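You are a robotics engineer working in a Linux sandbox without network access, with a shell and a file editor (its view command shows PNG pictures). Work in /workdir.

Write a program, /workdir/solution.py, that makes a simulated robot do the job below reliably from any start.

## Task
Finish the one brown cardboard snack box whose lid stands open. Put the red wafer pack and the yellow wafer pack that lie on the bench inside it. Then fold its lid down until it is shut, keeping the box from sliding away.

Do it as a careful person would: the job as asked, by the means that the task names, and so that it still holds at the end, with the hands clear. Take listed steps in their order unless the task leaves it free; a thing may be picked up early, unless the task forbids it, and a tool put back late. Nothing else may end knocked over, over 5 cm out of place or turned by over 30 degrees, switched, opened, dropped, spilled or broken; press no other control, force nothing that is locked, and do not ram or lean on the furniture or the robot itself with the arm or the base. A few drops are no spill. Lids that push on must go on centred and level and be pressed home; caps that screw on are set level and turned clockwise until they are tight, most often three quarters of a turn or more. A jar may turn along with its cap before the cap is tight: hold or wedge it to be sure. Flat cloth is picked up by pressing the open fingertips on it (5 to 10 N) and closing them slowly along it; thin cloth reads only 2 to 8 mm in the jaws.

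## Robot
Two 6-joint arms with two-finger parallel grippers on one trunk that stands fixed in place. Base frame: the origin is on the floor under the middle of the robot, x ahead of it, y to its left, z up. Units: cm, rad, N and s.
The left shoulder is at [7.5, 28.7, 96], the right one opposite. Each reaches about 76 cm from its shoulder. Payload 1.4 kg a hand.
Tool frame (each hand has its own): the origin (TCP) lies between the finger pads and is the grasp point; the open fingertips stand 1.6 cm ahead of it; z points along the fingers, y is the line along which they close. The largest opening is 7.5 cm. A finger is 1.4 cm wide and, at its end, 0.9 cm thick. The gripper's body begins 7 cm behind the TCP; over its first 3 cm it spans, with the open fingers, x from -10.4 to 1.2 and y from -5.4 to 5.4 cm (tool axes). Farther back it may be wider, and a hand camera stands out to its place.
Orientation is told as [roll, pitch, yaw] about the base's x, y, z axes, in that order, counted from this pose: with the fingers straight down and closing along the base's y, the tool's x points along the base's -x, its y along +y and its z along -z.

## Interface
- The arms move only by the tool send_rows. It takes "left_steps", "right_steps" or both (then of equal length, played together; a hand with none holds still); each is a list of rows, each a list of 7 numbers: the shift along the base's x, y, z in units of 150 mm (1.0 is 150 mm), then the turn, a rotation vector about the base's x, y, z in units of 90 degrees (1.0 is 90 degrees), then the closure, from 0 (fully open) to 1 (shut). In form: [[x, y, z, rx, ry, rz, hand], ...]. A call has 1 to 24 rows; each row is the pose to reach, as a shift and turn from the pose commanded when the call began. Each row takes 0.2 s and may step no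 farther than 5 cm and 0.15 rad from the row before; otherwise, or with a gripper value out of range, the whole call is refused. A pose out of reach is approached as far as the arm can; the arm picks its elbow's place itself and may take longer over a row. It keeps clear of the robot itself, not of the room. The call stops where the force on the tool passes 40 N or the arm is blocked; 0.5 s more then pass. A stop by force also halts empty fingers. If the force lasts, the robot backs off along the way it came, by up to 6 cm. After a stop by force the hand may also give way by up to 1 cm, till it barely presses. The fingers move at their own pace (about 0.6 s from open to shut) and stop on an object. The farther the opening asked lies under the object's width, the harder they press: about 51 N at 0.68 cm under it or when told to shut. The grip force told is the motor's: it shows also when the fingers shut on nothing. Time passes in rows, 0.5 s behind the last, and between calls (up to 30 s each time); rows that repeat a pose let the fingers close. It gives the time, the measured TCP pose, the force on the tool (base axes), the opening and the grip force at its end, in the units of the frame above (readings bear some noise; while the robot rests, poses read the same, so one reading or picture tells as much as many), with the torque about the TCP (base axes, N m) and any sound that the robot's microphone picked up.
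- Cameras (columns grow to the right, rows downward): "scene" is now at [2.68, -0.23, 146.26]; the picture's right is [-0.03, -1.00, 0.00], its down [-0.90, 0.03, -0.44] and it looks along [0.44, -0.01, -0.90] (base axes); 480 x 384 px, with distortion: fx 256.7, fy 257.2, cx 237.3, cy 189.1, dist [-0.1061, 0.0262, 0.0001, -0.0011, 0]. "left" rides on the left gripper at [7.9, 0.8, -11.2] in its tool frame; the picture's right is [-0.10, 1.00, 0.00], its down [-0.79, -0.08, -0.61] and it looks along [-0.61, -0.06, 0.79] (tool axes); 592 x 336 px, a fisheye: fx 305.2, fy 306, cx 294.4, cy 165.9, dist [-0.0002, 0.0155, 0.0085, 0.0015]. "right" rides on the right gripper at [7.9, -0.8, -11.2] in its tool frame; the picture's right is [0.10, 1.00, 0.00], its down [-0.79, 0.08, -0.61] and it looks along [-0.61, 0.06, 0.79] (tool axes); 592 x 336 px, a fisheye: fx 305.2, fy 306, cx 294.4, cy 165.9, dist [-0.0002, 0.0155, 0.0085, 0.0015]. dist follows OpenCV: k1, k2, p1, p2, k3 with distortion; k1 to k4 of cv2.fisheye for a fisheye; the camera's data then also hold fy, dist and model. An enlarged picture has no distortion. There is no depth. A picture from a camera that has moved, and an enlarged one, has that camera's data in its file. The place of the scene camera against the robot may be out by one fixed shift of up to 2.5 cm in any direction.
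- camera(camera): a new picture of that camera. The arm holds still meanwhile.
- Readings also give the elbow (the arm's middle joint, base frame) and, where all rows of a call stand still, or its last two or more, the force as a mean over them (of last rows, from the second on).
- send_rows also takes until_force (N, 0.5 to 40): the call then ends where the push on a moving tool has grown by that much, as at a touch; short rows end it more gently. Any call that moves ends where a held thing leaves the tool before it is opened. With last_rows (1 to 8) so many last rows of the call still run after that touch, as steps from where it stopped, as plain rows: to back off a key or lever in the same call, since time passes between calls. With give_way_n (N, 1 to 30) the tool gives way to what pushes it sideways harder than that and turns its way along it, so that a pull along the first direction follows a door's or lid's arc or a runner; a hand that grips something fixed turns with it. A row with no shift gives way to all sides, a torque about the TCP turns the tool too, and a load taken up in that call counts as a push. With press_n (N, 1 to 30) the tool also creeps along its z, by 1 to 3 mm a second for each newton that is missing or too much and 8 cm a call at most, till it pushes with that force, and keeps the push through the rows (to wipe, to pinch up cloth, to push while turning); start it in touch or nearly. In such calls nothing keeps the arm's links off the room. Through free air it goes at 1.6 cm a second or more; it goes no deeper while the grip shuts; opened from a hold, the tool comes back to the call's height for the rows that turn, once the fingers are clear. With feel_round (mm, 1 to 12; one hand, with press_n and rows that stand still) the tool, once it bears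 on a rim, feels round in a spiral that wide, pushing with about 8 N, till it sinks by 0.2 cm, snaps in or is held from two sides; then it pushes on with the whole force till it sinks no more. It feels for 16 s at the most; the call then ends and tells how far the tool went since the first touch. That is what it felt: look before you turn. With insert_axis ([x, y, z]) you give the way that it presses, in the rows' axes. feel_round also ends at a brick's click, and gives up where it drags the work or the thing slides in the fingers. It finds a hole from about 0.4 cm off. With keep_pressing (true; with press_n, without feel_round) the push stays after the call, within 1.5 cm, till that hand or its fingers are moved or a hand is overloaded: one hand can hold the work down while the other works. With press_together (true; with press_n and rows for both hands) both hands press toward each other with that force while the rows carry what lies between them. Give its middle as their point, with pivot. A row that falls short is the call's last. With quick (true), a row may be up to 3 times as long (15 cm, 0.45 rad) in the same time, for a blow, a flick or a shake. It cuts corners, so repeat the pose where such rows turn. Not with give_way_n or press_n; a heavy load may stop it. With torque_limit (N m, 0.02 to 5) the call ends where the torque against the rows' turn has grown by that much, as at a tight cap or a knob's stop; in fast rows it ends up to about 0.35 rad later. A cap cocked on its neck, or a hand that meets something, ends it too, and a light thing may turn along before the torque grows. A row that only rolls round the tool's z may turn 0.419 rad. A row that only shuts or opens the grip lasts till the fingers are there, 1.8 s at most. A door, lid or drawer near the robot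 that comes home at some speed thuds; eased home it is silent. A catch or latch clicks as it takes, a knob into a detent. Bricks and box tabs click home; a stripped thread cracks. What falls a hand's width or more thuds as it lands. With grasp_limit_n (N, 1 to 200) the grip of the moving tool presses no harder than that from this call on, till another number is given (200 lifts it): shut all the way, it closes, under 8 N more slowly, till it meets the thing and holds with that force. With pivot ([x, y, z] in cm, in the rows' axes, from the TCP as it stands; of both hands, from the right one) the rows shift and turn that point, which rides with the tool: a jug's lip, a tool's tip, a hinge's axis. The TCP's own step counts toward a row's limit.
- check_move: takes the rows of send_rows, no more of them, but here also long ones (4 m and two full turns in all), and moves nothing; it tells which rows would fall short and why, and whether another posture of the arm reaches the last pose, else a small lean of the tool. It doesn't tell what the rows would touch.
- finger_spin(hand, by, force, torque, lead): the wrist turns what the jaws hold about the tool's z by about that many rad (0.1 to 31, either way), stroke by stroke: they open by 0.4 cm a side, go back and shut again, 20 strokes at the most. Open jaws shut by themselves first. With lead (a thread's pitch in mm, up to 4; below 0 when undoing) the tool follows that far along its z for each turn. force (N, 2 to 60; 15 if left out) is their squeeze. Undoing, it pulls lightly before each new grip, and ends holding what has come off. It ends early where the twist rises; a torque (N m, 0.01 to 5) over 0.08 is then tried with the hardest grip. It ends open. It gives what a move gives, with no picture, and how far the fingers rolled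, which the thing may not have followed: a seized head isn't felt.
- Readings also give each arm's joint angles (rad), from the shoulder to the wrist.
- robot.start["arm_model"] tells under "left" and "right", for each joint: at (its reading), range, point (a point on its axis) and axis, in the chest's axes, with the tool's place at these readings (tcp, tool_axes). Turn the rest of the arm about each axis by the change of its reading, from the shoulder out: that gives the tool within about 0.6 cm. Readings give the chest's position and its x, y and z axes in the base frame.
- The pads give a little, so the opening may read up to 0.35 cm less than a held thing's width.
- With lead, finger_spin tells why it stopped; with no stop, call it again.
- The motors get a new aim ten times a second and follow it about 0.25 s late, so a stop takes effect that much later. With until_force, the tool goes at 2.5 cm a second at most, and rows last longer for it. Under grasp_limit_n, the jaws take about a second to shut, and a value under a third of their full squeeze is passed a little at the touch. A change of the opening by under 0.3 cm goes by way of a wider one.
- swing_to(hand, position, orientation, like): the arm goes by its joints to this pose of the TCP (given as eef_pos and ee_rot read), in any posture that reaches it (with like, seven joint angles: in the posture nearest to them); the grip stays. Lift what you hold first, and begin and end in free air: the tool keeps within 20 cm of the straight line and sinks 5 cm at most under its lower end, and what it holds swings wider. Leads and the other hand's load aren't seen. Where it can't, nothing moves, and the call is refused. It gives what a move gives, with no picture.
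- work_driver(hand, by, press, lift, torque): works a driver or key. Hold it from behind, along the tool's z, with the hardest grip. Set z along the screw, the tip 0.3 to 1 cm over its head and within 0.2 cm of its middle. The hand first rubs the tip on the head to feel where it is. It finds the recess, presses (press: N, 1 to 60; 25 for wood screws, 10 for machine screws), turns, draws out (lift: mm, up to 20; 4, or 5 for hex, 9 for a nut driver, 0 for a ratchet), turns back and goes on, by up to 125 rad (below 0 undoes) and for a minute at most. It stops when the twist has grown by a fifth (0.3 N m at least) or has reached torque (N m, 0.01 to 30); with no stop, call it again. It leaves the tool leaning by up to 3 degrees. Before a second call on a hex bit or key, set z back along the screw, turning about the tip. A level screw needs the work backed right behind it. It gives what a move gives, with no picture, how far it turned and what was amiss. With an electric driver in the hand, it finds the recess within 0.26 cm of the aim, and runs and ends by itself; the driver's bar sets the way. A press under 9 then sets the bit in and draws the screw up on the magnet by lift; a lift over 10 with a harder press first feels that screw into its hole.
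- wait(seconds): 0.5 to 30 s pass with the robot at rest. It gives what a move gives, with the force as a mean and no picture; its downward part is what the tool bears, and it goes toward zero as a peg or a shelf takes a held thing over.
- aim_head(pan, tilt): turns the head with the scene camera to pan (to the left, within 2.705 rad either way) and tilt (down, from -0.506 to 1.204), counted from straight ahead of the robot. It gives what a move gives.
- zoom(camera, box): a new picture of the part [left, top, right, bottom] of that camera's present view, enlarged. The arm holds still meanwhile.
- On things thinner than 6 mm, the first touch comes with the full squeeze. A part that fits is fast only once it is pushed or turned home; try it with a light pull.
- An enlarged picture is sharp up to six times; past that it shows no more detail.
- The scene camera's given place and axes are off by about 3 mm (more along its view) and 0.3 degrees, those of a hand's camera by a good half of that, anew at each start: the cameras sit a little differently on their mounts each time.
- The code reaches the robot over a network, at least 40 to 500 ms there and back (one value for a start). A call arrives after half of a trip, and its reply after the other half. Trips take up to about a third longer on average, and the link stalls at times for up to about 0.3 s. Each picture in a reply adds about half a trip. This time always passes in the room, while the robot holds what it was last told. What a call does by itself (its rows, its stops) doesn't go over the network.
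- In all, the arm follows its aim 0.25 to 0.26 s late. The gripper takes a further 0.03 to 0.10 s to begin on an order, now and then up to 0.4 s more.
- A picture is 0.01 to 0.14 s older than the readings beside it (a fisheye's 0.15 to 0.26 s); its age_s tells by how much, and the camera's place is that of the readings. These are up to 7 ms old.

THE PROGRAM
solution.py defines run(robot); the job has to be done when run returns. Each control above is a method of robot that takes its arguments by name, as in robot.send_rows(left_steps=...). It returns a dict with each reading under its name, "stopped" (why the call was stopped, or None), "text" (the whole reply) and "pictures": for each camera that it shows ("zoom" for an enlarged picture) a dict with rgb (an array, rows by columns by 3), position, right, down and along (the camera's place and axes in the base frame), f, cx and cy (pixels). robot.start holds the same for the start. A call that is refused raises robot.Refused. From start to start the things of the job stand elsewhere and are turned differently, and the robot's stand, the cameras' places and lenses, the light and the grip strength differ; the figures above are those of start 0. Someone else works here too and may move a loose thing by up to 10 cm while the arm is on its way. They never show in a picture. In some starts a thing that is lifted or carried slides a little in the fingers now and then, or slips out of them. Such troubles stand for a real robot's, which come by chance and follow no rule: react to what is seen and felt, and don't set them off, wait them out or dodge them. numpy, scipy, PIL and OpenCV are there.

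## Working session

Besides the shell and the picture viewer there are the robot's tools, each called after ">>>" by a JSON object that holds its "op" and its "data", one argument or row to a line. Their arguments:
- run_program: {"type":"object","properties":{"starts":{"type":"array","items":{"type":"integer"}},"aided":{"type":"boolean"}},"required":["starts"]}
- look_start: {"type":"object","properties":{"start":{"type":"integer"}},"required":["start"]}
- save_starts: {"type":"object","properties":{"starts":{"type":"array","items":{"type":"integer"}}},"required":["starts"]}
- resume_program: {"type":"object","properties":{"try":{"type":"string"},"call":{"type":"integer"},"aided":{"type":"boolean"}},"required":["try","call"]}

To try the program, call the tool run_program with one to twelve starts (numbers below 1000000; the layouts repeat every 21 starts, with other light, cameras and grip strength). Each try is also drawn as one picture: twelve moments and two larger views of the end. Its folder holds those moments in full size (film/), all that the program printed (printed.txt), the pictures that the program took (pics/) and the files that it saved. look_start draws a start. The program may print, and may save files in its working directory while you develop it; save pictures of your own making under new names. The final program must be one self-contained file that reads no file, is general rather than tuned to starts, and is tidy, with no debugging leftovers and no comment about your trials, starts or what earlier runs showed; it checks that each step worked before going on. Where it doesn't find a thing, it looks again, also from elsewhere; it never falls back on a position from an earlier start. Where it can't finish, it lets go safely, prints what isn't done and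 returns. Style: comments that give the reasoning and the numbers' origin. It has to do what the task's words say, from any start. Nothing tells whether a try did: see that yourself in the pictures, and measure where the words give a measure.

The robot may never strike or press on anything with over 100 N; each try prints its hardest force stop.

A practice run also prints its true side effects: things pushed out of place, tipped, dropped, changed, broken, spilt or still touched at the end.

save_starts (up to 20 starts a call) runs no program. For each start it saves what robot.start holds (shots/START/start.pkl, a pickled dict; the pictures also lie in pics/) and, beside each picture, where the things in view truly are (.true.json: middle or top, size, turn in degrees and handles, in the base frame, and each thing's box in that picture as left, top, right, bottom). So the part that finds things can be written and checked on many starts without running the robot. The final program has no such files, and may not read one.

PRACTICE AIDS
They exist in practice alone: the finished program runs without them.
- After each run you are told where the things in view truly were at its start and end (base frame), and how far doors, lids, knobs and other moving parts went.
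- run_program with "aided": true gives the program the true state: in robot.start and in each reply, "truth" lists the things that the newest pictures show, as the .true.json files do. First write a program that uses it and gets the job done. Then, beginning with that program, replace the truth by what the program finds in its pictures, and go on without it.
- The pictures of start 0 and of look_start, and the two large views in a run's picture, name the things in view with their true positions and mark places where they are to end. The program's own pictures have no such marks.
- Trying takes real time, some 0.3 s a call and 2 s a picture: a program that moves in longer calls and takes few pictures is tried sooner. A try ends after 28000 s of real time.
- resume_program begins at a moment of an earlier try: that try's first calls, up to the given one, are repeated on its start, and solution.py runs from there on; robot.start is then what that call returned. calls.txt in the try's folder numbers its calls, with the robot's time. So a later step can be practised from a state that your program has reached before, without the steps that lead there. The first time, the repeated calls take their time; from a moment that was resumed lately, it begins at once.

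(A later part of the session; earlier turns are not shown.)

```bash
cd /workdir; cat src/b_vision.py | sed -n 250,480p
```

```text
def search_box(view, lid, bench):
    """The likeliest pose of a box with its lid at this angle, anywhere on the bench, or None."""
    shape, card = box_shape(lid), view.coloured("card") | view.coloured("red") | view.coloured("yellow")
    skin = face_patches(shape.faces, 3.0)[0]

    def on_card(poses):
        return card[view.index(view.project(to_world(poses, skin)))].mean(-1)

    x, y = grid(*[np.arange(low, high) for low, high in zip(WORK_LOW, WORK_HIGH)])
    places = np.column_stack([x, y, 0 * x + bench])
    places = places[card[view.index(view.project(places + BOX_H / 2 * Z))]]
    guesses = []
    for R in turn(Z, rad(np.arange(0, 360, 10))):
        # Other card lies about too, so the edges decide among the places that are all on card.
        # Within 8 cm the same edges are in sight.
        fitting = places[on_card(Pose(places, R)) > 0.85]
        for cell in np.unique(fitting // 8, axis=0):
            near = fitting[(fitting // 8 == cell).all(1)]
            scores = view.edge_scores(shape, Pose(near[0], R), near - near[0]) + on_card(Pose(near, R))
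            guesses.append((scores.max(), Pose(near[scores.argmax()], R)))
    guesses.sort(key=lambda guess: -guess[0])
    fits = [fit_edges(view, shape, pose, BOX_SPREAD, (6, 4, 3, 2, 2)) for _, pose in guesses[:12]]
    return max(fits, key=lambda fit: fit.score * np.sqrt(fit.count) * on_card(fit.pose) ** 2, default=None)


def measure_lid(view, box):
    """The lid's angle at which the box's edges match best.

    Each edge point counts for an angle if it is found and against it if not.  The more of the box an
    arm hides, the clearer the evidence must be for any angle far from the known one.
    """
    def support(angle):
        _, pixels, normals = view.edges_in_sight(box_shape(angle), box.pose)
        offsets, strength = view.nearest_edges(pixels, normals, 3) if len(pixels) else np.zeros((2, 0))
        return np.sum(strength * np.exp(-0.5 * (offsets / 1.8) ** 2) - 0.3) - doubt * min(1, 4 * abs(angle - box.lid))

    doubt = 10 + 0.15 * np.sum(~view.shows(to_world(box.pose, box_shape(box.lid).points)))
    rough = max([box.lid, *rad(np.arange(0, 170, 3))], key=support)
    return max(rough + rad(np.arange(-2, 2.1, 0.5)), key=support)


def pack_blobs(view, colour, distance):
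    """Masks of the patches of a pack's colour, largest first, with its white print filled in."""
    cm = view.f / distance
    mask = cv2.morphologyEx(view.coloured(colour).astype(np.uint8), cv2.MORPH_OPEN, np.ones((2, 2)))
    near = cv2.distanceTransform(1 - mask, cv2.DIST_L2, 3) < 0.8 * cm
    labels = cv2.connectedComponents(near.astype(np.uint8))[1] * mask
    areas, blobs = np.bincount(labels.ravel())[1:], []
    for k in np.argsort(-areas)[:6]:
        if areas[k] > 1.5 * cm**2:
            hull = cv2.convexHull(cv2.findNonZero((labels == 1 + k).astype(np.uint8)))
            blobs.append((cv2.fillConvexPoly(np.zeros_like(mask), hull, 1) > 0) & view.free)
    return blobs


def overlap(view, blob, poses):
    """For poses of a pack: the area that its picture shares with the blob, over that of both.

    The white stripe need not show the colour, nor need a face seen more than 60 degrees off its
    normal, where the wrapper mirrors the room.
    """
    middles, normals = PACK_PATCHES
    points = to_world(poses, middles)
    rays = view.camera.p - points
    facing = (rays * (normals @ np.swapaxes(poses.R, -1, -2))).sum(-1)
    depth = np.maximum(to_local(view.camera, points)[..., 2], 2)
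    inside = blob[view.index(view.project(points))]
    pale = (middles[:, 1] < STRIPE) & (normals[:, 2] != 0)
    pale = pale | (facing < 0.5 * np.linalg.norm(rays, axis=-1) * np.linalg.norm(normals, axis=-1))
    areas = np.maximum(facing, 0) * view.f**2 / depth**3 * view.shows(points) * (inside | ~pale)
    shared = np.minimum((areas * inside).sum(-1), blob.sum())
    return shared / (areas.sum(-1) + blob.sum() - shared)


def match_outline(view, blob, poses_of, rows, steps):
    """The pose that covers the blob best, by a pattern search from the best of some rows of numbers."""
    pattern = np.array(list(itertools.product(*[(0, -step, step) if step else (0,) for step in steps])))
    pattern = pattern[np.count_nonzero(pattern, axis=1) <= 2]
    row, halved = rows[overlap(view, blob, poses_of(rows)).argmax()], 0
    for _ in range(25):
        best = overlap(view, blob, poses_of(row + pattern / 2**halved)).argmax()
        row, halved = row + pattern[best] / 2**halved, halved + (best == 0)
        if halved == 4:
            break
    return take(poses_of(row[None]), 0)


def fit_pack(view, blob, pose, spread):
    """Fit a pack's edges, sought up to 3 mm away.  The score also counts its outline's overlap.

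    Seams and print run beside the edges, so a doubtful fit is tried again from poses round it.
    """
    def fit_from(start):
        fit = fit_edges(view, PACK_SHAPE, start, spread, (reach, reach, 0.7 * reach, 4, 3, 2, 2))
        return fit._replace(score=overlap(view, blob, stack([fit.pose]))[0] * (0.5 + 0.75 * fit.score))

    reach = max(6.0, 0.3 * view.f / np.linalg.norm(pose.p - view.camera.p))
    best = fit_from(pose)
    for step in SHAKES * np.minimum(spread, (0.3, 0.3, 0.3, 0.05, 0.05, 0.05)):
        if 0.65 < best.score < SURE_PACK:
            best = max(best, fit_from(Pose(best.pose.p + step[:3], rot(step[3:]) @ best.pose.R)),
                       key=lambda fit: fit.score)
    return best


def blobs_on_bench(view, colour, bench):
    """The patches of a pack's colour that lie where things are sought, each with its place."""
    found = []
    for blob in pack_blobs(view, colour, 1.3 * (view.camera.p[2] - bench)):
        middle = view.on_level(np.argwhere(blob).mean(0)[::-1], bench + 1.5)
        if (WORK_LOW < middle[:2]).all() and (middle[:2] < WORK_HIGH).all():
            found.append((blob, middle))
    return found


def resting(rows):
    """Poses of a pack from rows of x, y, the height of its lowest corner, yaw, pitch and roll."""
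    R = turn(Z, rows[:, 3]) @ turn(Y, rows[:, 4]) @ turn(X, rows[:, 5])
    return Pose(rows[:, :3] + np.outer(np.abs(R[:, 2]) @ PACK, Z), R)


# How a pack may lie: its pitch and roll in degrees, the doubt in them in rad, and what the score
# pays for the oddness.  Flat and on edge come first, then leaning on something, then on end.
ATTITUDES = [(0, 0, 0, 0), (0, 90, 0, 0.05), (0, 0, 0.1, 0.05), (0, 45, 0.1, 0.08), (0, -45, 0.1, 0.08),
             (40, 0, 0.1, 0.08), (-40, 0, 0.1, 0.08), (85, 0, 0.1, 0.08)]


def likeliest(fits):
    """The best of some fits, taken only up to the first that is sure; None if even that is poor."""
    best = None
    for fit in fits:
        if fit.score > (best.score if best else LIKELY_PACK):
            best = fit
            if fit.score > SURE_PACK:
                break
    return best


def find_pack(view, colour, box, heights=(0,), rise=0.15, tilt=0.01, known=None):
    """The fit of a pack that rests at one of some heights over the bench, or None.

    rise and tilt: how far it may seem to stray from that, by the doubt in the camera's pose.
    """
    blobs = blobs_on_bench(view, colour, box.pose.p[2])
    view = view.behind(to_world(box.pose, box_shape(box.lid).faces[[0, 1, 2, 3, 5, 6, 7, 8]]))
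    view.free = view.free & ~view.coloured(COLOURS[colour == COLOURS[0]])     # it may lie under the other

    def attempt(attitude, blob, middle, height, yaws):
        pitch, roll, doubt, oddness = attitude
        rows = np.column_stack(grid(middle[0] + [-2, 0, 2], middle[1] + [-2, 0, 2], [box.pose.p[2] + height],
                                    yaws, [rad(pitch)], [rad(roll)]))
        pose = match_outline(view, blob, resting, rows, (1, 1, 0, 0.13, 2 * doubt, 2 * doubt))
        fit = fit_pack(view, blob, pose, (1, 1, rise, tilt + doubt, tilt + doubt, 0.1))
        through = -block_distance(Block(fit.pose, PACK), to_world(box.pose, WALL_POINTS)).min()
        return fit._replace(score=fit.score - oddness - 0.4 * max(through - 0.3, 0))    # no wall cuts a pack

    # Each way of lying is tried with the stripe on either side.
    halves = np.split(rad(np.arange(0, 360, 15)), 2)
    unmoved = (fit_pack(view, blob, known, (1, 1, rise, tilt, tilt, 0.1)) for blob, _ in blobs if known)
    sought = (max((attempt(attitude, *blob, height, yaws) for yaws in halves), key=lambda fit: fit.score)
              for attitude in ATTITUDES for blob in blobs for height in heights)
    return likeliest(itertools.chain(unmoved, sought))


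def find_held(view, colour, expected):
    """The fit of the pack between the jaws, or None; view and poses are in the tool's frame.

    There a pack can only slide and swing along the jaws' faces, and roll a little about its length.
    Its outline tells little of the swing, so that is tried in small steps.
    """
    def poses_of(rows):
        return Pose(expected.p + rows[:, :3], turn(Y, rows[:, 3]) @ expected.R @ turn(X, rows[:, 4]))

    def fits(blob):
        spread = (0.5, 0.15, 0.5, 0.08, 0.1, 0.08)
        yield fit_pack(view, blob, expected, spread)
        for swing in sorted(range(-70, 71, 7), key=abs):
            rows = np.column_stack(grid(np.arange(-4, 4.1), [0], np.arange(-2, 3.1), [rad(swing)], [0]))
            fit = fit_pack(view, blob, match_outline(view, blob, poses_of, rows, (0.5, 0, 0.5, 0, 0.08)), spread)
            yield fit._replace(score=fit.score - 0.06)          # in doubt, it has not slid

    blobs = pack_blobs(view, colour, 12.0)
    return likeliest(fits(blobs[0])) if blobs else None


def hand_solids(tool, width):
    """Convex pieces of the fingers and the palm, which stand in the hand camera's picture."""
    solids = []
    for s in (-1, 1):
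        rings = [[(x, s * (width / 2 + t), z) for x in (low, high) for t in (0, thick)]
                 for z, low, high, thick in FINGER]
        solids += [a + b for a, b in zip(rings, rings[1:])]
    solids.append(list(itertools.product((-9.6, 0.9), (-5, 5), (-5.7, -8.5))))
    return to_world(tool, np.array(solids))


class Surface:
    """The bench top as a view of it shows it.

    spots: places with 8 cm of plain grey all round, which is room for a pack and the fingers.
    """

    def __init__(self, view, box, packs):
        def bare(places, radius):
            disc = np.concatenate([r * ring for r in range(radius + 1)])
            return places[bench[view.index(view.project(places[:, None] + disc))].all(1)]

        smooth = cv2.GaussianBlur(view.tones, (0, 0), 1.0)
        slope = np.linalg.norm(np.dstack(np.gradient(smooth, axis=(0, 1))), axis=2)
        plain = view.free & (slope < 0.02) & (np.hypot(view.redness, view.yellowness) < 0.08)
        labels = cv2.connectedComponents(plain.astype(np.uint8), connectivity=4)[1]
        ring = turn(Z, rad(np.arange(0, 360, 10)))[..., 0]
        # Beside and beyond the box there is surely bench; before it there may be the floor.
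        seeds = box.pose.p + np.multiply.outer((13, 22), ring[ring[:, 0] > 0])
        bench = plain & np.isin(labels, labels[view.index(view.project(seeds))])
        places = np.column_stack(grid(*[np.arange(*span, 1.25) for span in zip(WORK_LOW, WORK_HIGH)], box.pose.p[2:]))
        self.spots = bare(places, 8)[::3]
        known = np.vstack([bare(places, 1), box.pose.p + BOX_Y * ring, *(pack.p for pack in packs)])
        self.edges = ConvexHull(known[:, :2]).equations

    def inside(self, points):
        """How far points lie within the outline of all the bench that was seen."""
        return -(points[..., :2] @ self.edges[:, :2].T + self.edges[:, 2]).max(-1)
```

```bash
cd /workdir; cat src/a_geometry.py; cat dev/t25.py; cat dev/wrap.py; cat dev/sm.py
```

```text
"""Put the red and the yellow wafer pack into the open snack box and fold its lid shut.

The head camera finds the things on the bench.  Its place is uncertain by 2.5 cm and the hands
lie some degrees off their readings, so each hand measures a thing again with its own camera
just before it works on it.  Both fit the edges of a model of the box or pack to the picture.
The bench lies near the end of the arms' reach, so hand poses are searched for, with a model of
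the arm and the hand, rather than fixed.  Units: cm, rad, N.
"""
import copy
import functools
import itertools
from collections import Counter, namedtuple

import cv2
import numpy as np
from scipy.ndimage import maximum_filter
from scipy.sparse.csgraph import dijkstra
from scipy.spatial import ConvexHull
from scipy.spatial.transform import Rotation

# ------------------------------------------------------------------------------- geometry

X, Y, Z = np.eye(3)
DOWN = np.diag([-1.0, 1.0, -1.0])        # the tool's axes at roll = pitch = yaw = 0
SIDE = {"left": 1.0, "right": -1.0}
OTHER = {"left": "right", "right": "left"}
rad = np.radians

# A place and the matrix whose columns are the axes there; both may be stacks of many.
Pose = namedtuple("Pose", "p R")


def unit(v):
    return v / np.linalg.norm(v, axis=-1, keepdims=True)


def rot(vector):
    return Rotation.from_rotvec(vector).as_matrix()


def turn(axis, angles):
    """Turns about a unit axis by an array of angles, by Rodrigues' formula."""
    cross, angles = np.cross(np.eye(3), axis), np.asarray(angles)[..., None, None]
    return np.eye(3) + np.sin(angles) * cross + (1 - np.cos(angles)) * (cross @ cross)


def rotvec(R):
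    return Rotation.from_matrix(R).as_rotvec()


def apply(R, v):
    return (R @ np.asarray(v, float)[..., None])[..., 0]


def compose(a, b):
    """The pose b, which is told in the frame a, in the frame that a is told in."""
    return Pose(a.p + apply(a.R, b.p), a.R @ b.R)


def invert(a):
    back = np.swapaxes(a.R, -1, -2)
    return Pose(-apply(back, a.p), back)


def shifted(pose, by):
    return Pose(pose.p + by, pose.R)


def take(poses, index):
    return Pose(poses.p[index], poses.R[index])


def stack(poses):
    return Pose(np.array([a.p for a in poses]), np.array([a.R for a in poses]))


def to_world(pose, points):
    """Points (n, 3) of a frame in the world; of a stack of N frames, (N, n, 3)."""
    return points @ np.swapaxes(pose.R, -1, -2) + pose.p[..., None, :]


def to_local(pose, points):
    return (points - pose.p) @ pose.R


def yaw_of(R):
    return np.arctan2(R[1, 0], R[0, 0])


def grid(*values):
    """All combinations of the values, as one flat array for each."""
    return [a.ravel() for a in np.meshgrid(*values, indexing="ij")]


# ------------------------------------------------------------------------------ the things

# The box's frame: origin under the middle of its floor, x along the hinge, y toward the hinge.
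# Its measures come from fitting this model to enlarged pictures of it.
BOX_X, BOX_Y, BOX_H = 6.87, 5.8, 6.42    # half length, half width and height, outside
ROOM_X, ROOM_Y = 6.45, 5.5               # half length and half width, inside
FLOOR = 0.1                              # thickness of the card
HINGE = np.array([0.0, 5.87, 6.59])
LID_X, LID_LENGTH, FLAP = 7.02, 11.72, 2.97
LID_OPEN = rad(117.4)                    # where the open lid rests by its own weight
COLOURS = ("red", "yellow")
PACK = np.array([4.6, 2.0, 1.0])         # half sizes of a wafer pack
STRIPE = -1.1                            # where its label turns white, across its width

Box = namedtuple("Box", "pose lid")
Block = namedtuple("Block", "pose half")


def lid_frame(angle):
    """In the box's frame: x along the hinge, -y toward the lid's free edge, z out of its top."""
    return Pose(HINGE, turn(X, -angle))


def corners(half):
    return np.array(list(itertools.product((-1, 1), repeat=3))) * half


def lying(pack):
    """A pack as a block with its x along the pack's length and its z most nearly upward."""
    up = 1 + np.abs(pack.R[2, 1:]).argmax()
    x, z = pack.R[:, 0], pack.R[:, up] * np.sign(pack.R[2, up])
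    return Block(Pose(pack.p, np.column_stack([x, np.cross(z, x), z])), PACK[[0, 3 - up, up]])


def outside(*excess):
    """Signed distance to a block from how far a point exceeds its half size along each axis."""
    return (np.sqrt(sum(np.maximum(e, 0) ** 2 for e in excess))
            + np.minimum(np.maximum.reduce(excess), 0))


def block_distance(block, points):
    return outside(*np.moveaxis(np.abs(to_local(block.pose, points)) - block.half, -1, 0))


def wall_distance(box, points):
    x, y, z = np.moveaxis(np.abs(to_local(box.pose, points)), -1, 0)
    ring = np.maximum(outside(x - BOX_X, y - BOX_Y), np.minimum(ROOM_X - x, ROOM_Y - y))
    return outside(ring, z - BOX_H)


def lid_distance(box, points):
    x, y, z = np.moveaxis(to_local(compose(box.pose, lid_frame(box.lid)), points), -1, 0)
    solid = outside(np.abs(x) - LID_X, np.abs(y + LID_LENGTH / 2) - LID_LENGTH / 2,
                    np.abs(z + FLAP / 2) - FLAP / 2)
    hollow = np.minimum.reduce([LID_X - np.abs(x), y + LID_LENGTH, -z]) - 2 * FLOOR
    return np.maximum(solid, hollow)


# ------------------------------------------------------------------------------- the robot

# Link lengths and joint ranges, from robot.start["arm_model"] (both arms are built alike).
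BASE = np.array([6.0, 30.0, 96.0])       # on the left arm's first axis, at shoulder height
SHOULDER, UPPER_ARM, FOREARM = 2.0, 26.4, np.array([24.5, 6.0])
WRIST_LINK = 7.4
WRIST = np.array([-4.4, 0.0, -16.63])    # where the last two axes meet, in the tool's frame
LOWEST = np.array([-2.583, -1.536, 0.035, -1.536, 0.035, -2.059])
HIGHEST = np.array([3.019, 2.059, 3.054, 1.536, 3.107, 2.059])
FULL_OPENING = 7.5
TIP = np.array([0.0, 0.0, 1.6])
CAMERA = np.array([7.9, 0.0, -11.2])     # near enough for aiming it; pictures tell their own pose

# A finger is a triangular wedge.  Rows, measured in side views of the hand: z, least x, greatest
# x, thickness.
FINGER = np.array([[-6.8, -9.6, 0.7, 2.3], [-5.9, -9.6, 0.7, 2.3], [-4.6, -7.8, 0.7, 2.3],
                   [-3.4, -5.8, 0.7, 1.9], [-1.75, -3.7, 0.7, 1.35], [0.2, -1.9, 0.65, 0.85],
                   [1.6, -0.5, 0.6, 0.5]])
# Balls (x, y, z, radius) that cover the rest of the hand, from the same views.
PALM = np.array(
    [(x, y, -8.0, 1.5) for x in np.linspace(-8.9, -0.3, 6) for y in np.linspace(-3.8, 3.8, 5)]
    + [(-4.4, 0, -11, 3.3), (-4.4, 0, -14, 3.3), (-8.3, 0, -10, 1.8)]      # motor
    + [(x, 0, -12.7, 1.0) for x in np.arange(0.5, 7, 1.2)]                 # camera's stalk
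    + [(8.5, 0, -12, 2.2)])                                                # camera


@functools.lru_cache(64)
def finger_points(width, step=0.8):
    """Points about a step apart on the outer faces and along the edges of both fingers."""
    points = []
    for z in np.arange(FINGER[-1, 0], FINGER[0, 0], -step):
        low, high, thick = (np.interp(z, FINGER[:, 0], FINGER[:, k]) for k in (1, 2, 3))
        points += [(x, width / 2 + thick, z) for x in np.linspace(low, high, 2 + int((high - low) / step))]
        points += [(x, width / 2 + t, z) for x in (low, high) for t in np.arange(0, thick - step / 4, step)]
    points = np.array(points)
    return np.concatenate([points, points * [1, -1, 1]])


def joints_for(side, pose):
    """Joint angles for tool poses (elbow up), and the cm that the arm could stretch farther.

    A pose that is too far is drawn in till the elbow keeps 0.2 rad: straighter, the arm wobbles.
    """
    wrist = pose.p + apply(pose.R, WRIST) - BASE * [1, SIDE[side], 1]
    heading = np.arctan2(wrist[..., 1], wrist[..., 0])
    R = turn(Z, -heading) @ pose.R                     # the arm now lies in the x-z plane
    pitch = np.arctan2(-R[..., 0, 2], -R[..., 2, 2])
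    lean = np.arcsin(np.clip(R[..., 1, 2], -1, 1))
    rest = turn(X, -lean) @ turn(Y, -pitch) @ R @ DOWN
    roll = np.arctan2(rest[..., 1, 0], rest[..., 0, 0])
    out = np.hypot(wrist[..., 0], wrist[..., 1]) - SHOULDER + WRIST_LINK * np.sin(pitch)
    up = wrist[..., 2] + WRIST_LINK * np.cos(pitch)
    span, fore = np.hypot(out, up), np.hypot(*FOREARM)
    bend = np.arccos(np.clip((span**2 - UPPER_ARM**2 - fore**2) / (2 * UPPER_ARM * fore), -1, np.cos(0.2)))
    shoulder = np.arctan2(out, up) - np.arctan2(fore * np.sin(bend), UPPER_ARM + fore * np.cos(bend))
    elbow = bend + np.arctan2(FOREARM[1], FOREARM[0])
    s = SIDE[side]
    q = np.stack([-s * heading, shoulder, elbow, pitch - shoulder - elbow + np.pi,
                  np.pi / 2 + s * lean, s * roll], -1)
    return q, UPPER_ARM + fore - span


def arm_at(side, q):
    """For joint angles: the tool's pose, and balls (centres, radii) that cover the arm."""
    s = SIDE[side]
    q = np.moveaxis(q, -1, 0)
    R = turn(Z, -s * q[0])
    shoulder = BASE * [1, s, 1] + apply(R, SHOULDER * X)
    R = R @ turn(Y, q[1])
    elbow = shoulder + apply(R, UPPER_ARM * Z)
    R = R @ turn(Y, q[2] - np.pi / 2)
    knuckle = elbow + apply(R, [FOREARM[0], 0, FOREARM[1]])
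    R = R @ turn(Y, q[3] - np.pi / 2)
    wrist, outward = knuckle - apply(R, WRIST_LINK * Z), R[..., 0]
    R = R @ turn(X, s * (q[4] - np.pi / 2)) @ turn(Z, s * q[5]) @ DOWN
    # The wrist's second motor, 3.8 cm in radius, stands 9.7 cm out along its axis.
    balls = [wrist, wrist + 5 * outward, wrist + 7.5 * outward, (wrist + knuckle) / 2 + 2 * outward]
    balls += [knuckle + t * (elbow - knuckle) for t in np.linspace(0, 1, 6)]
    return Pose(wrist - apply(R, WRIST), R), np.stack(balls, -2), np.full(len(balls), 4.3)
from sol import *
from tp import layout
import glob,re,json,sys,pickle
E={}
for d in sorted(glob.glob('/workdir/runs/024_*')+glob.glob('/workdir/runs/019_*')):
    L=open(d+'/log.txt').read(); m=re.search(r'bare_spots v(\d+) Box\(P\(\[([^\]]*)\].*?y(-?\d+)\)',L); s=int(d.split('start')[1])%21
    pics=[(json.load(open(f)),f) for f in sorted(glob.glob(f'{d}/pics/*_zoom.json'))[:4]]
    pic,f=min(pics,key=lambda a:a[0]['f']); pic['rgb']=cv2.imread(f[:-4]+'png')[...,::-1]
    v=View(pic,camera_of(pic)); box=Box(Pose(np.array(m[2].split(),float),turn(Z,rad(float(m[3])))),LID_OPEN)
    S=Surface(v,box); xs=np.arange(25,70,.25); x=xs[(S.inside(box.pose.p*[0,1,1]+xs[:,None]*X)>0).argmax()]
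    E[s]=x-box.pose.p[0]+layout(s).box.pose.p[0]
print({k:round(v) for k,v in sorted(E.items())}); pickle.dump(E,open('/tmp/edge.pkl','wb'))
import sys,time,traceback,pickle
import numpy as np, sol
from sol import *
np.set_printoptions(precision=2,suppress=True,linewidth=200)
F=None; DEPTH=[0]; LAST={}; NPIC=[0]
def log(*a): print('  '*DEPTH[0],*a,file=F,flush=True)
def fmt(v):
    if isinstance(v,Pose): return f"P({np.round(v.p,1)} z{np.round(v.R[:,2],2)} y{np.degrees(yaw_of(v.R)):.0f})" if v.p.ndim==1 else 'Poses'
    if isinstance(v,Fit): return f"Fit({v.score:.2f} n{v.count} {fmt(v.pose)})"
    if isinstance(v,Box): return f"Box({fmt(v.pose)} lid {np.degrees(v.lid):.1f})"
    if isinstance(v,Arm): return v.side
    if isinstance(v,View): return f'v{v.number:03d}'
    if isinstance(v,Plan): return f"Plan({v.cost:.1f} {fmt(v.grasp)} {fmt(v.spot)})"
    if isinstance(v,Grasp): return f"{v.arm.side} G({v.cost:.1f} {fmt(v.pose)} roll {np.degrees(np.arcsin(v.pose.R[2,1])):.0f} {v.lift})"
    if isinstance(v,Drag): return f"Drag({v.cost:.1f} {v.arm.side} {fmt(v.touch)} {v.step})"
    if isinstance(v,Release): return f"Rel({v.cost:.1f} {fmt(v.pose)} {np.round(v.landing,1)})"
    if isinstance(v,Closing): return f"Closing({v.cost:.1f} {v.pusher.side} {v.R[:,2]} {v.touch} leave {np.degrees(v.angles[v.leave]):.0f} {fmt(v.stop)})"
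    if isinstance(v,(str,bool,type(None))): return str(v)
    if isinstance(v,float): return f'{v:.2f}'
    if isinstance(v,np.ndarray) and v.size<=4: return str(v)
    return ''
def truth(T):
    o=''
    for t in T:
        if t['name']=='snack box' and 'top' in t: o+=f"box {t['top']} {t['yaw']} "
        if t['name']=='lid': o+=f"lid {t['now']} "
        if t['name']=='wafer pack': o+=f"pack {t['centre']} {t['yaw']} {t.get('tilt')} "
    return o
def trace(owner,name,enter=False,after=None,quiet=False):
    f=getattr(owner,name)
    def g(*a,**k):
        t=time.process_time(); s=' '.join(filter(None,map(fmt,a[:2] if name in('find_pack','fit_nearby') else a)))
        if enter: log('>',name,s); DEPTH[0]+=1
        try: r=f(*a,**k)
        except Setback as e:
            if enter: DEPTH[0]-=1
            log('!',name,e); raise
        if enter: DEPTH[0]-=1
        if quiet: return r
        if not enter or r is not None: log('<' if enter else '-',name,'' if enter else s,'->',fmt(r),after(r,*a) if after else '',f'[{time.process_time()-t:.1f}s]')
        return r
    setattr(owner,name,g)
def err(r,h,pose,*_): return f"err {h.pose.p-pose.p} {np.degrees(difference(h.pose,pose)[1]):.1f} lead {h.lead.p} w{h.width}"
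for n in 'survey find_packs look_for visit_box fetch let_go put_in_box put_on_bench stow fold_lid approach drag'.split(): trace(Job,n,True)
trace(Job,'measure_box'); trace(Job,'watch_box',quiet=True); trace(Job,'travel',after=lambda r,j,*a:err(r,*a)); trace(Hand,'settle',after=err)
trace(Job,'sight_load',after=lambda r,j,h,v:fmt(h.held.pose)+f' w{h.width}')
trace(Hand,'work_jaws',after=lambda r,h,w:h.width)
trace(Hand,'align',after=lambda r,h,*_:f'shift {h.shift} slack {np.degrees(h.slack[3:])}')
for n in 'fit_nearby find_pack find_held direct_plan relay_plan closing_plan costs_of_sides search_box drag_plan'.split(): trace(sol,n)
_si=Surface.__init__
def _sinit(s,*a): _si(s,*a); r=s.spots; log('surface',len(r),r.min(0,initial=99),r.max(0,initial=-99))
Surface.__init__=_sinit
_sw=Hand.sweep
def sweep(h,corners):
    if h.held:
        q=np.concatenate([np.linspace(a,b,8) for a,b in zip(corners,corners[1:])]); p=to_world(h.tool(q),h.held.pose.p)[:,0]
        log('carry: highest',round(p[:,2].max()-72,1),'length',round(np.linalg.norm(np.diff(p,axis=0),axis=1).sum()),'least x',round(p[:,0].min()))
    return _sw(h,corners)
Hand.sweep=sweep
_pb=Job.let_go
def let_go(j,h,rel):
    log('release',fmt(rel),'pack at',fmt(compose(rel.pose,h.held.pose)),'bench',round(j.room.bench,2)); return _pb(j,h,rel)
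Job.let_go=let_go
class Spy:
    def __init__(s,robot): s._r=robot; s.start=robot.start; s.Refused=robot.Refused; s.n=0
    def __getattr__(s,name):
        def call(**k):
            r=getattr(s._r,name)(**k); s.n+=1
            if r.get('pictures'): LAST['pic']=s.n+1; pass
            if 'truth' in r:
                T=truth(r['truth']); LAST['truth']=[t for t in r['truth'] if t['name'] in('wafer pack','lid','snack box')]
                if T!=LAST.get('T') and (name!='send_rows' or r['stopped'] or 'grasp_limit_n' in k): log('   T',T); LAST['T']=T
            extra=[l for l in r['text'].split('\n') if l.strip() and not l.startswith(('left_','right_','time','chest','head','truth'))]
            if name=='send_rows':
                side='left' if 'left_steps' in k else 'right'; LAST['t']=r['time']
                odd=[l for l in extra if 'joints allow' not in l and 'heard' not in l]
                q=np.array(r[side+'_joint angles']); P=Pose(np.array(r[side+'_eef_pos']),Rotation.from_euler('xyz',r[side+'_ee_rot']).as_matrix()@DOWN)
                print(s.n,side,len(k[side+'_steps']),np.round(k[side+'_steps'][-1],3),P.p,q,joints_for(side,P)[0],r[side+'_ft_force'],odd,file=M,flush=True)
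                if odd and not r['stopped']: log('   ??',odd,q)
                if r['stopped'] or any('heard' in l for l in extra): log('   !!',r['stopped'],extra,r[side+'_ft_force'])
            return r
        return call
def run(robot):
    global F,M
    M=open('moves.txt','w'); F=open('log.txt','w'); t=time.process_time()
    try: sol.run(Spy(robot))
    except Exception: log(traceback.format_exc()); print(traceback.format_exc()[-600:])
    log('cpu',round(time.process_time()-t),'robot time',LAST.get('t'))
# --- record vision calls
import cv2
_vi=View.__init__
def _init(s,picture,camera): _vi(s,picture,camera); s.number=LAST.get('pic'); s.picture=picture
View.__init__=_init
SAVED=set(); RECORD=True
def record(name):
    f=getattr(sol,name)
    def g(view,*a,**k):
        r=f(view,*a,**k)
        if not RECORD: return r
        if view.number not in SAVED:
            SAVED.add(view.number); cv2.imwrite(f'v{view.number:03d}.png',np.ascontiguousarray(view.picture['rgb'][...,::-1]),[cv2.IMWRITE_PNG_COMPRESSION,1])
        meta={k:v for k,v in view.picture.items() if k!='rgb'}
        with open('rec.pkl','ab') as o: pickle.dump((name,view.number,meta,view.camera,np.packbits(view.free),a,r,LAST.get('truth')),o)
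        return r
    setattr(sol,name,g)
for n in ('fit_nearby','find_pack','find_held','measure_lid'): record(n)
# --- scripted mishaps for testing the recovery: scenarios.json is a list, of which each try takes the first
import json,os
def scenario():
    p='/workdir/dev/scenarios.json'
    L=json.load(open(p)) if os.path.exists(p) else []
    if not L: return None
    json.dump(L[1:],open(p,'w')); return L[0]
_run=run
def run(robot):
    sc=scenario()
    if sc and 'drop' in sc:
        _lg=Job.let_go; n=[0]
        def lg(j,h,rel):
            n[0]+=1
            if n[0]!=sc.get('nth',1): return _lg(j,h,rel)
            log('SCENARIO',sc)
            at=compose(rel.entry,h.held.pose).p; box=j.room.box.pose
            want=to_world(box,np.array([*sc['drop'],0.]))[0]; step=(want-at)*[1,1,0]+sc.get('up',0)*Z
            j.travel(h,shifted(rel.entry,step)); log('drop at',to_local(box,compose(h.pose,h.held.pose).p),'length along',box.R.T@compose(h.pose,h.held.pose).R[:,0])
            h.work_jaws(7.5); h.colour=h.seat=None
            if sc.get('stop'): j.robot.wait(seconds=1); raise ValueError('test over')
            raise Setback('test drop')
        Job.let_go=lg
    if sc and 'relay' in sc:
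        _gp=sol.grip_plan; n=[0]
        def gp(arms,room,colour,spots,side_costs):
            if n[0] or colour!=sc['relay']: return _gp(arms,room,colour,spots,side_costs)
            return sol.relay_plan(arms,room,colour,spots,side_costs) or _gp(arms,room,colour,spots,side_costs)
        sol.grip_plan=gp; _pb2=Job.put_on_bench
        def pb(j,h,spot): n[0]=1; return _pb2(j,h,spot)
        Job.put_on_bench=pb
    _run(robot)
"""summary of runs: sm.py 013"""
import sys,glob,re,os
for pat in sys.argv[1:]:
  for d in sorted(glob.glob(f'/workdir/runs/{pat}*'),key=lambda d:(d.split('_')[0],int(d.split('start')[1]))):
    if not os.path.exists(d+'/log.txt'): continue
    L=open(d+'/log.txt').read().split('\n'); out=[]
    for l in L:
        l=l.strip(); m=re.match(r'- (find_pack|find_held|fit_nearby) (v\d+).*-> (Fit\(([\d.-]+) n(\d+)|None)',l)
        if m:
            sc=float(m[4]) if m[4] else 0
            if sc<(0.47 if m[1]=='fit_nearby' else 0.85): out.append(f'{m[1][-4:]}:{m[2]}={sc}')
        elif l.startswith('!!'): out.append('STOP' if not l.startswith('!! None') else re.search(r'heard: ([^\']*)',l)[1])
        elif l.startswith('! '):
            t='!'+l.split(' ',2)[2]
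            if not out or out[-1]!=t: out.append(t)
        elif l.startswith('> fetch'): out.append('F'+l.split()[3][0]+l.split()[2][0])
        elif l.startswith('> drag'): out.append('DRAG')
        elif l.startswith('> put_on_bench'): out.append('RELAY')
        elif l.startswith('> let_go'): out.append('R'+re.search(r'Rel\(([\d.]+)',l)[1])
        elif l.startswith('- closing_plan'): m=re.search(r'Closing\(([\d.]+) (\w).*leave (\d+)',l); out.append(f'C{m[1]}{m[2]}{m[3]}' if m else 'Cnone')
        elif 'Traceback' in l: out.append('TRACEBACK')
        elif l.startswith('cpu'): out.append('t'+l.split()[-1])
    print(os.path.basename(d),' '.join(out))
```

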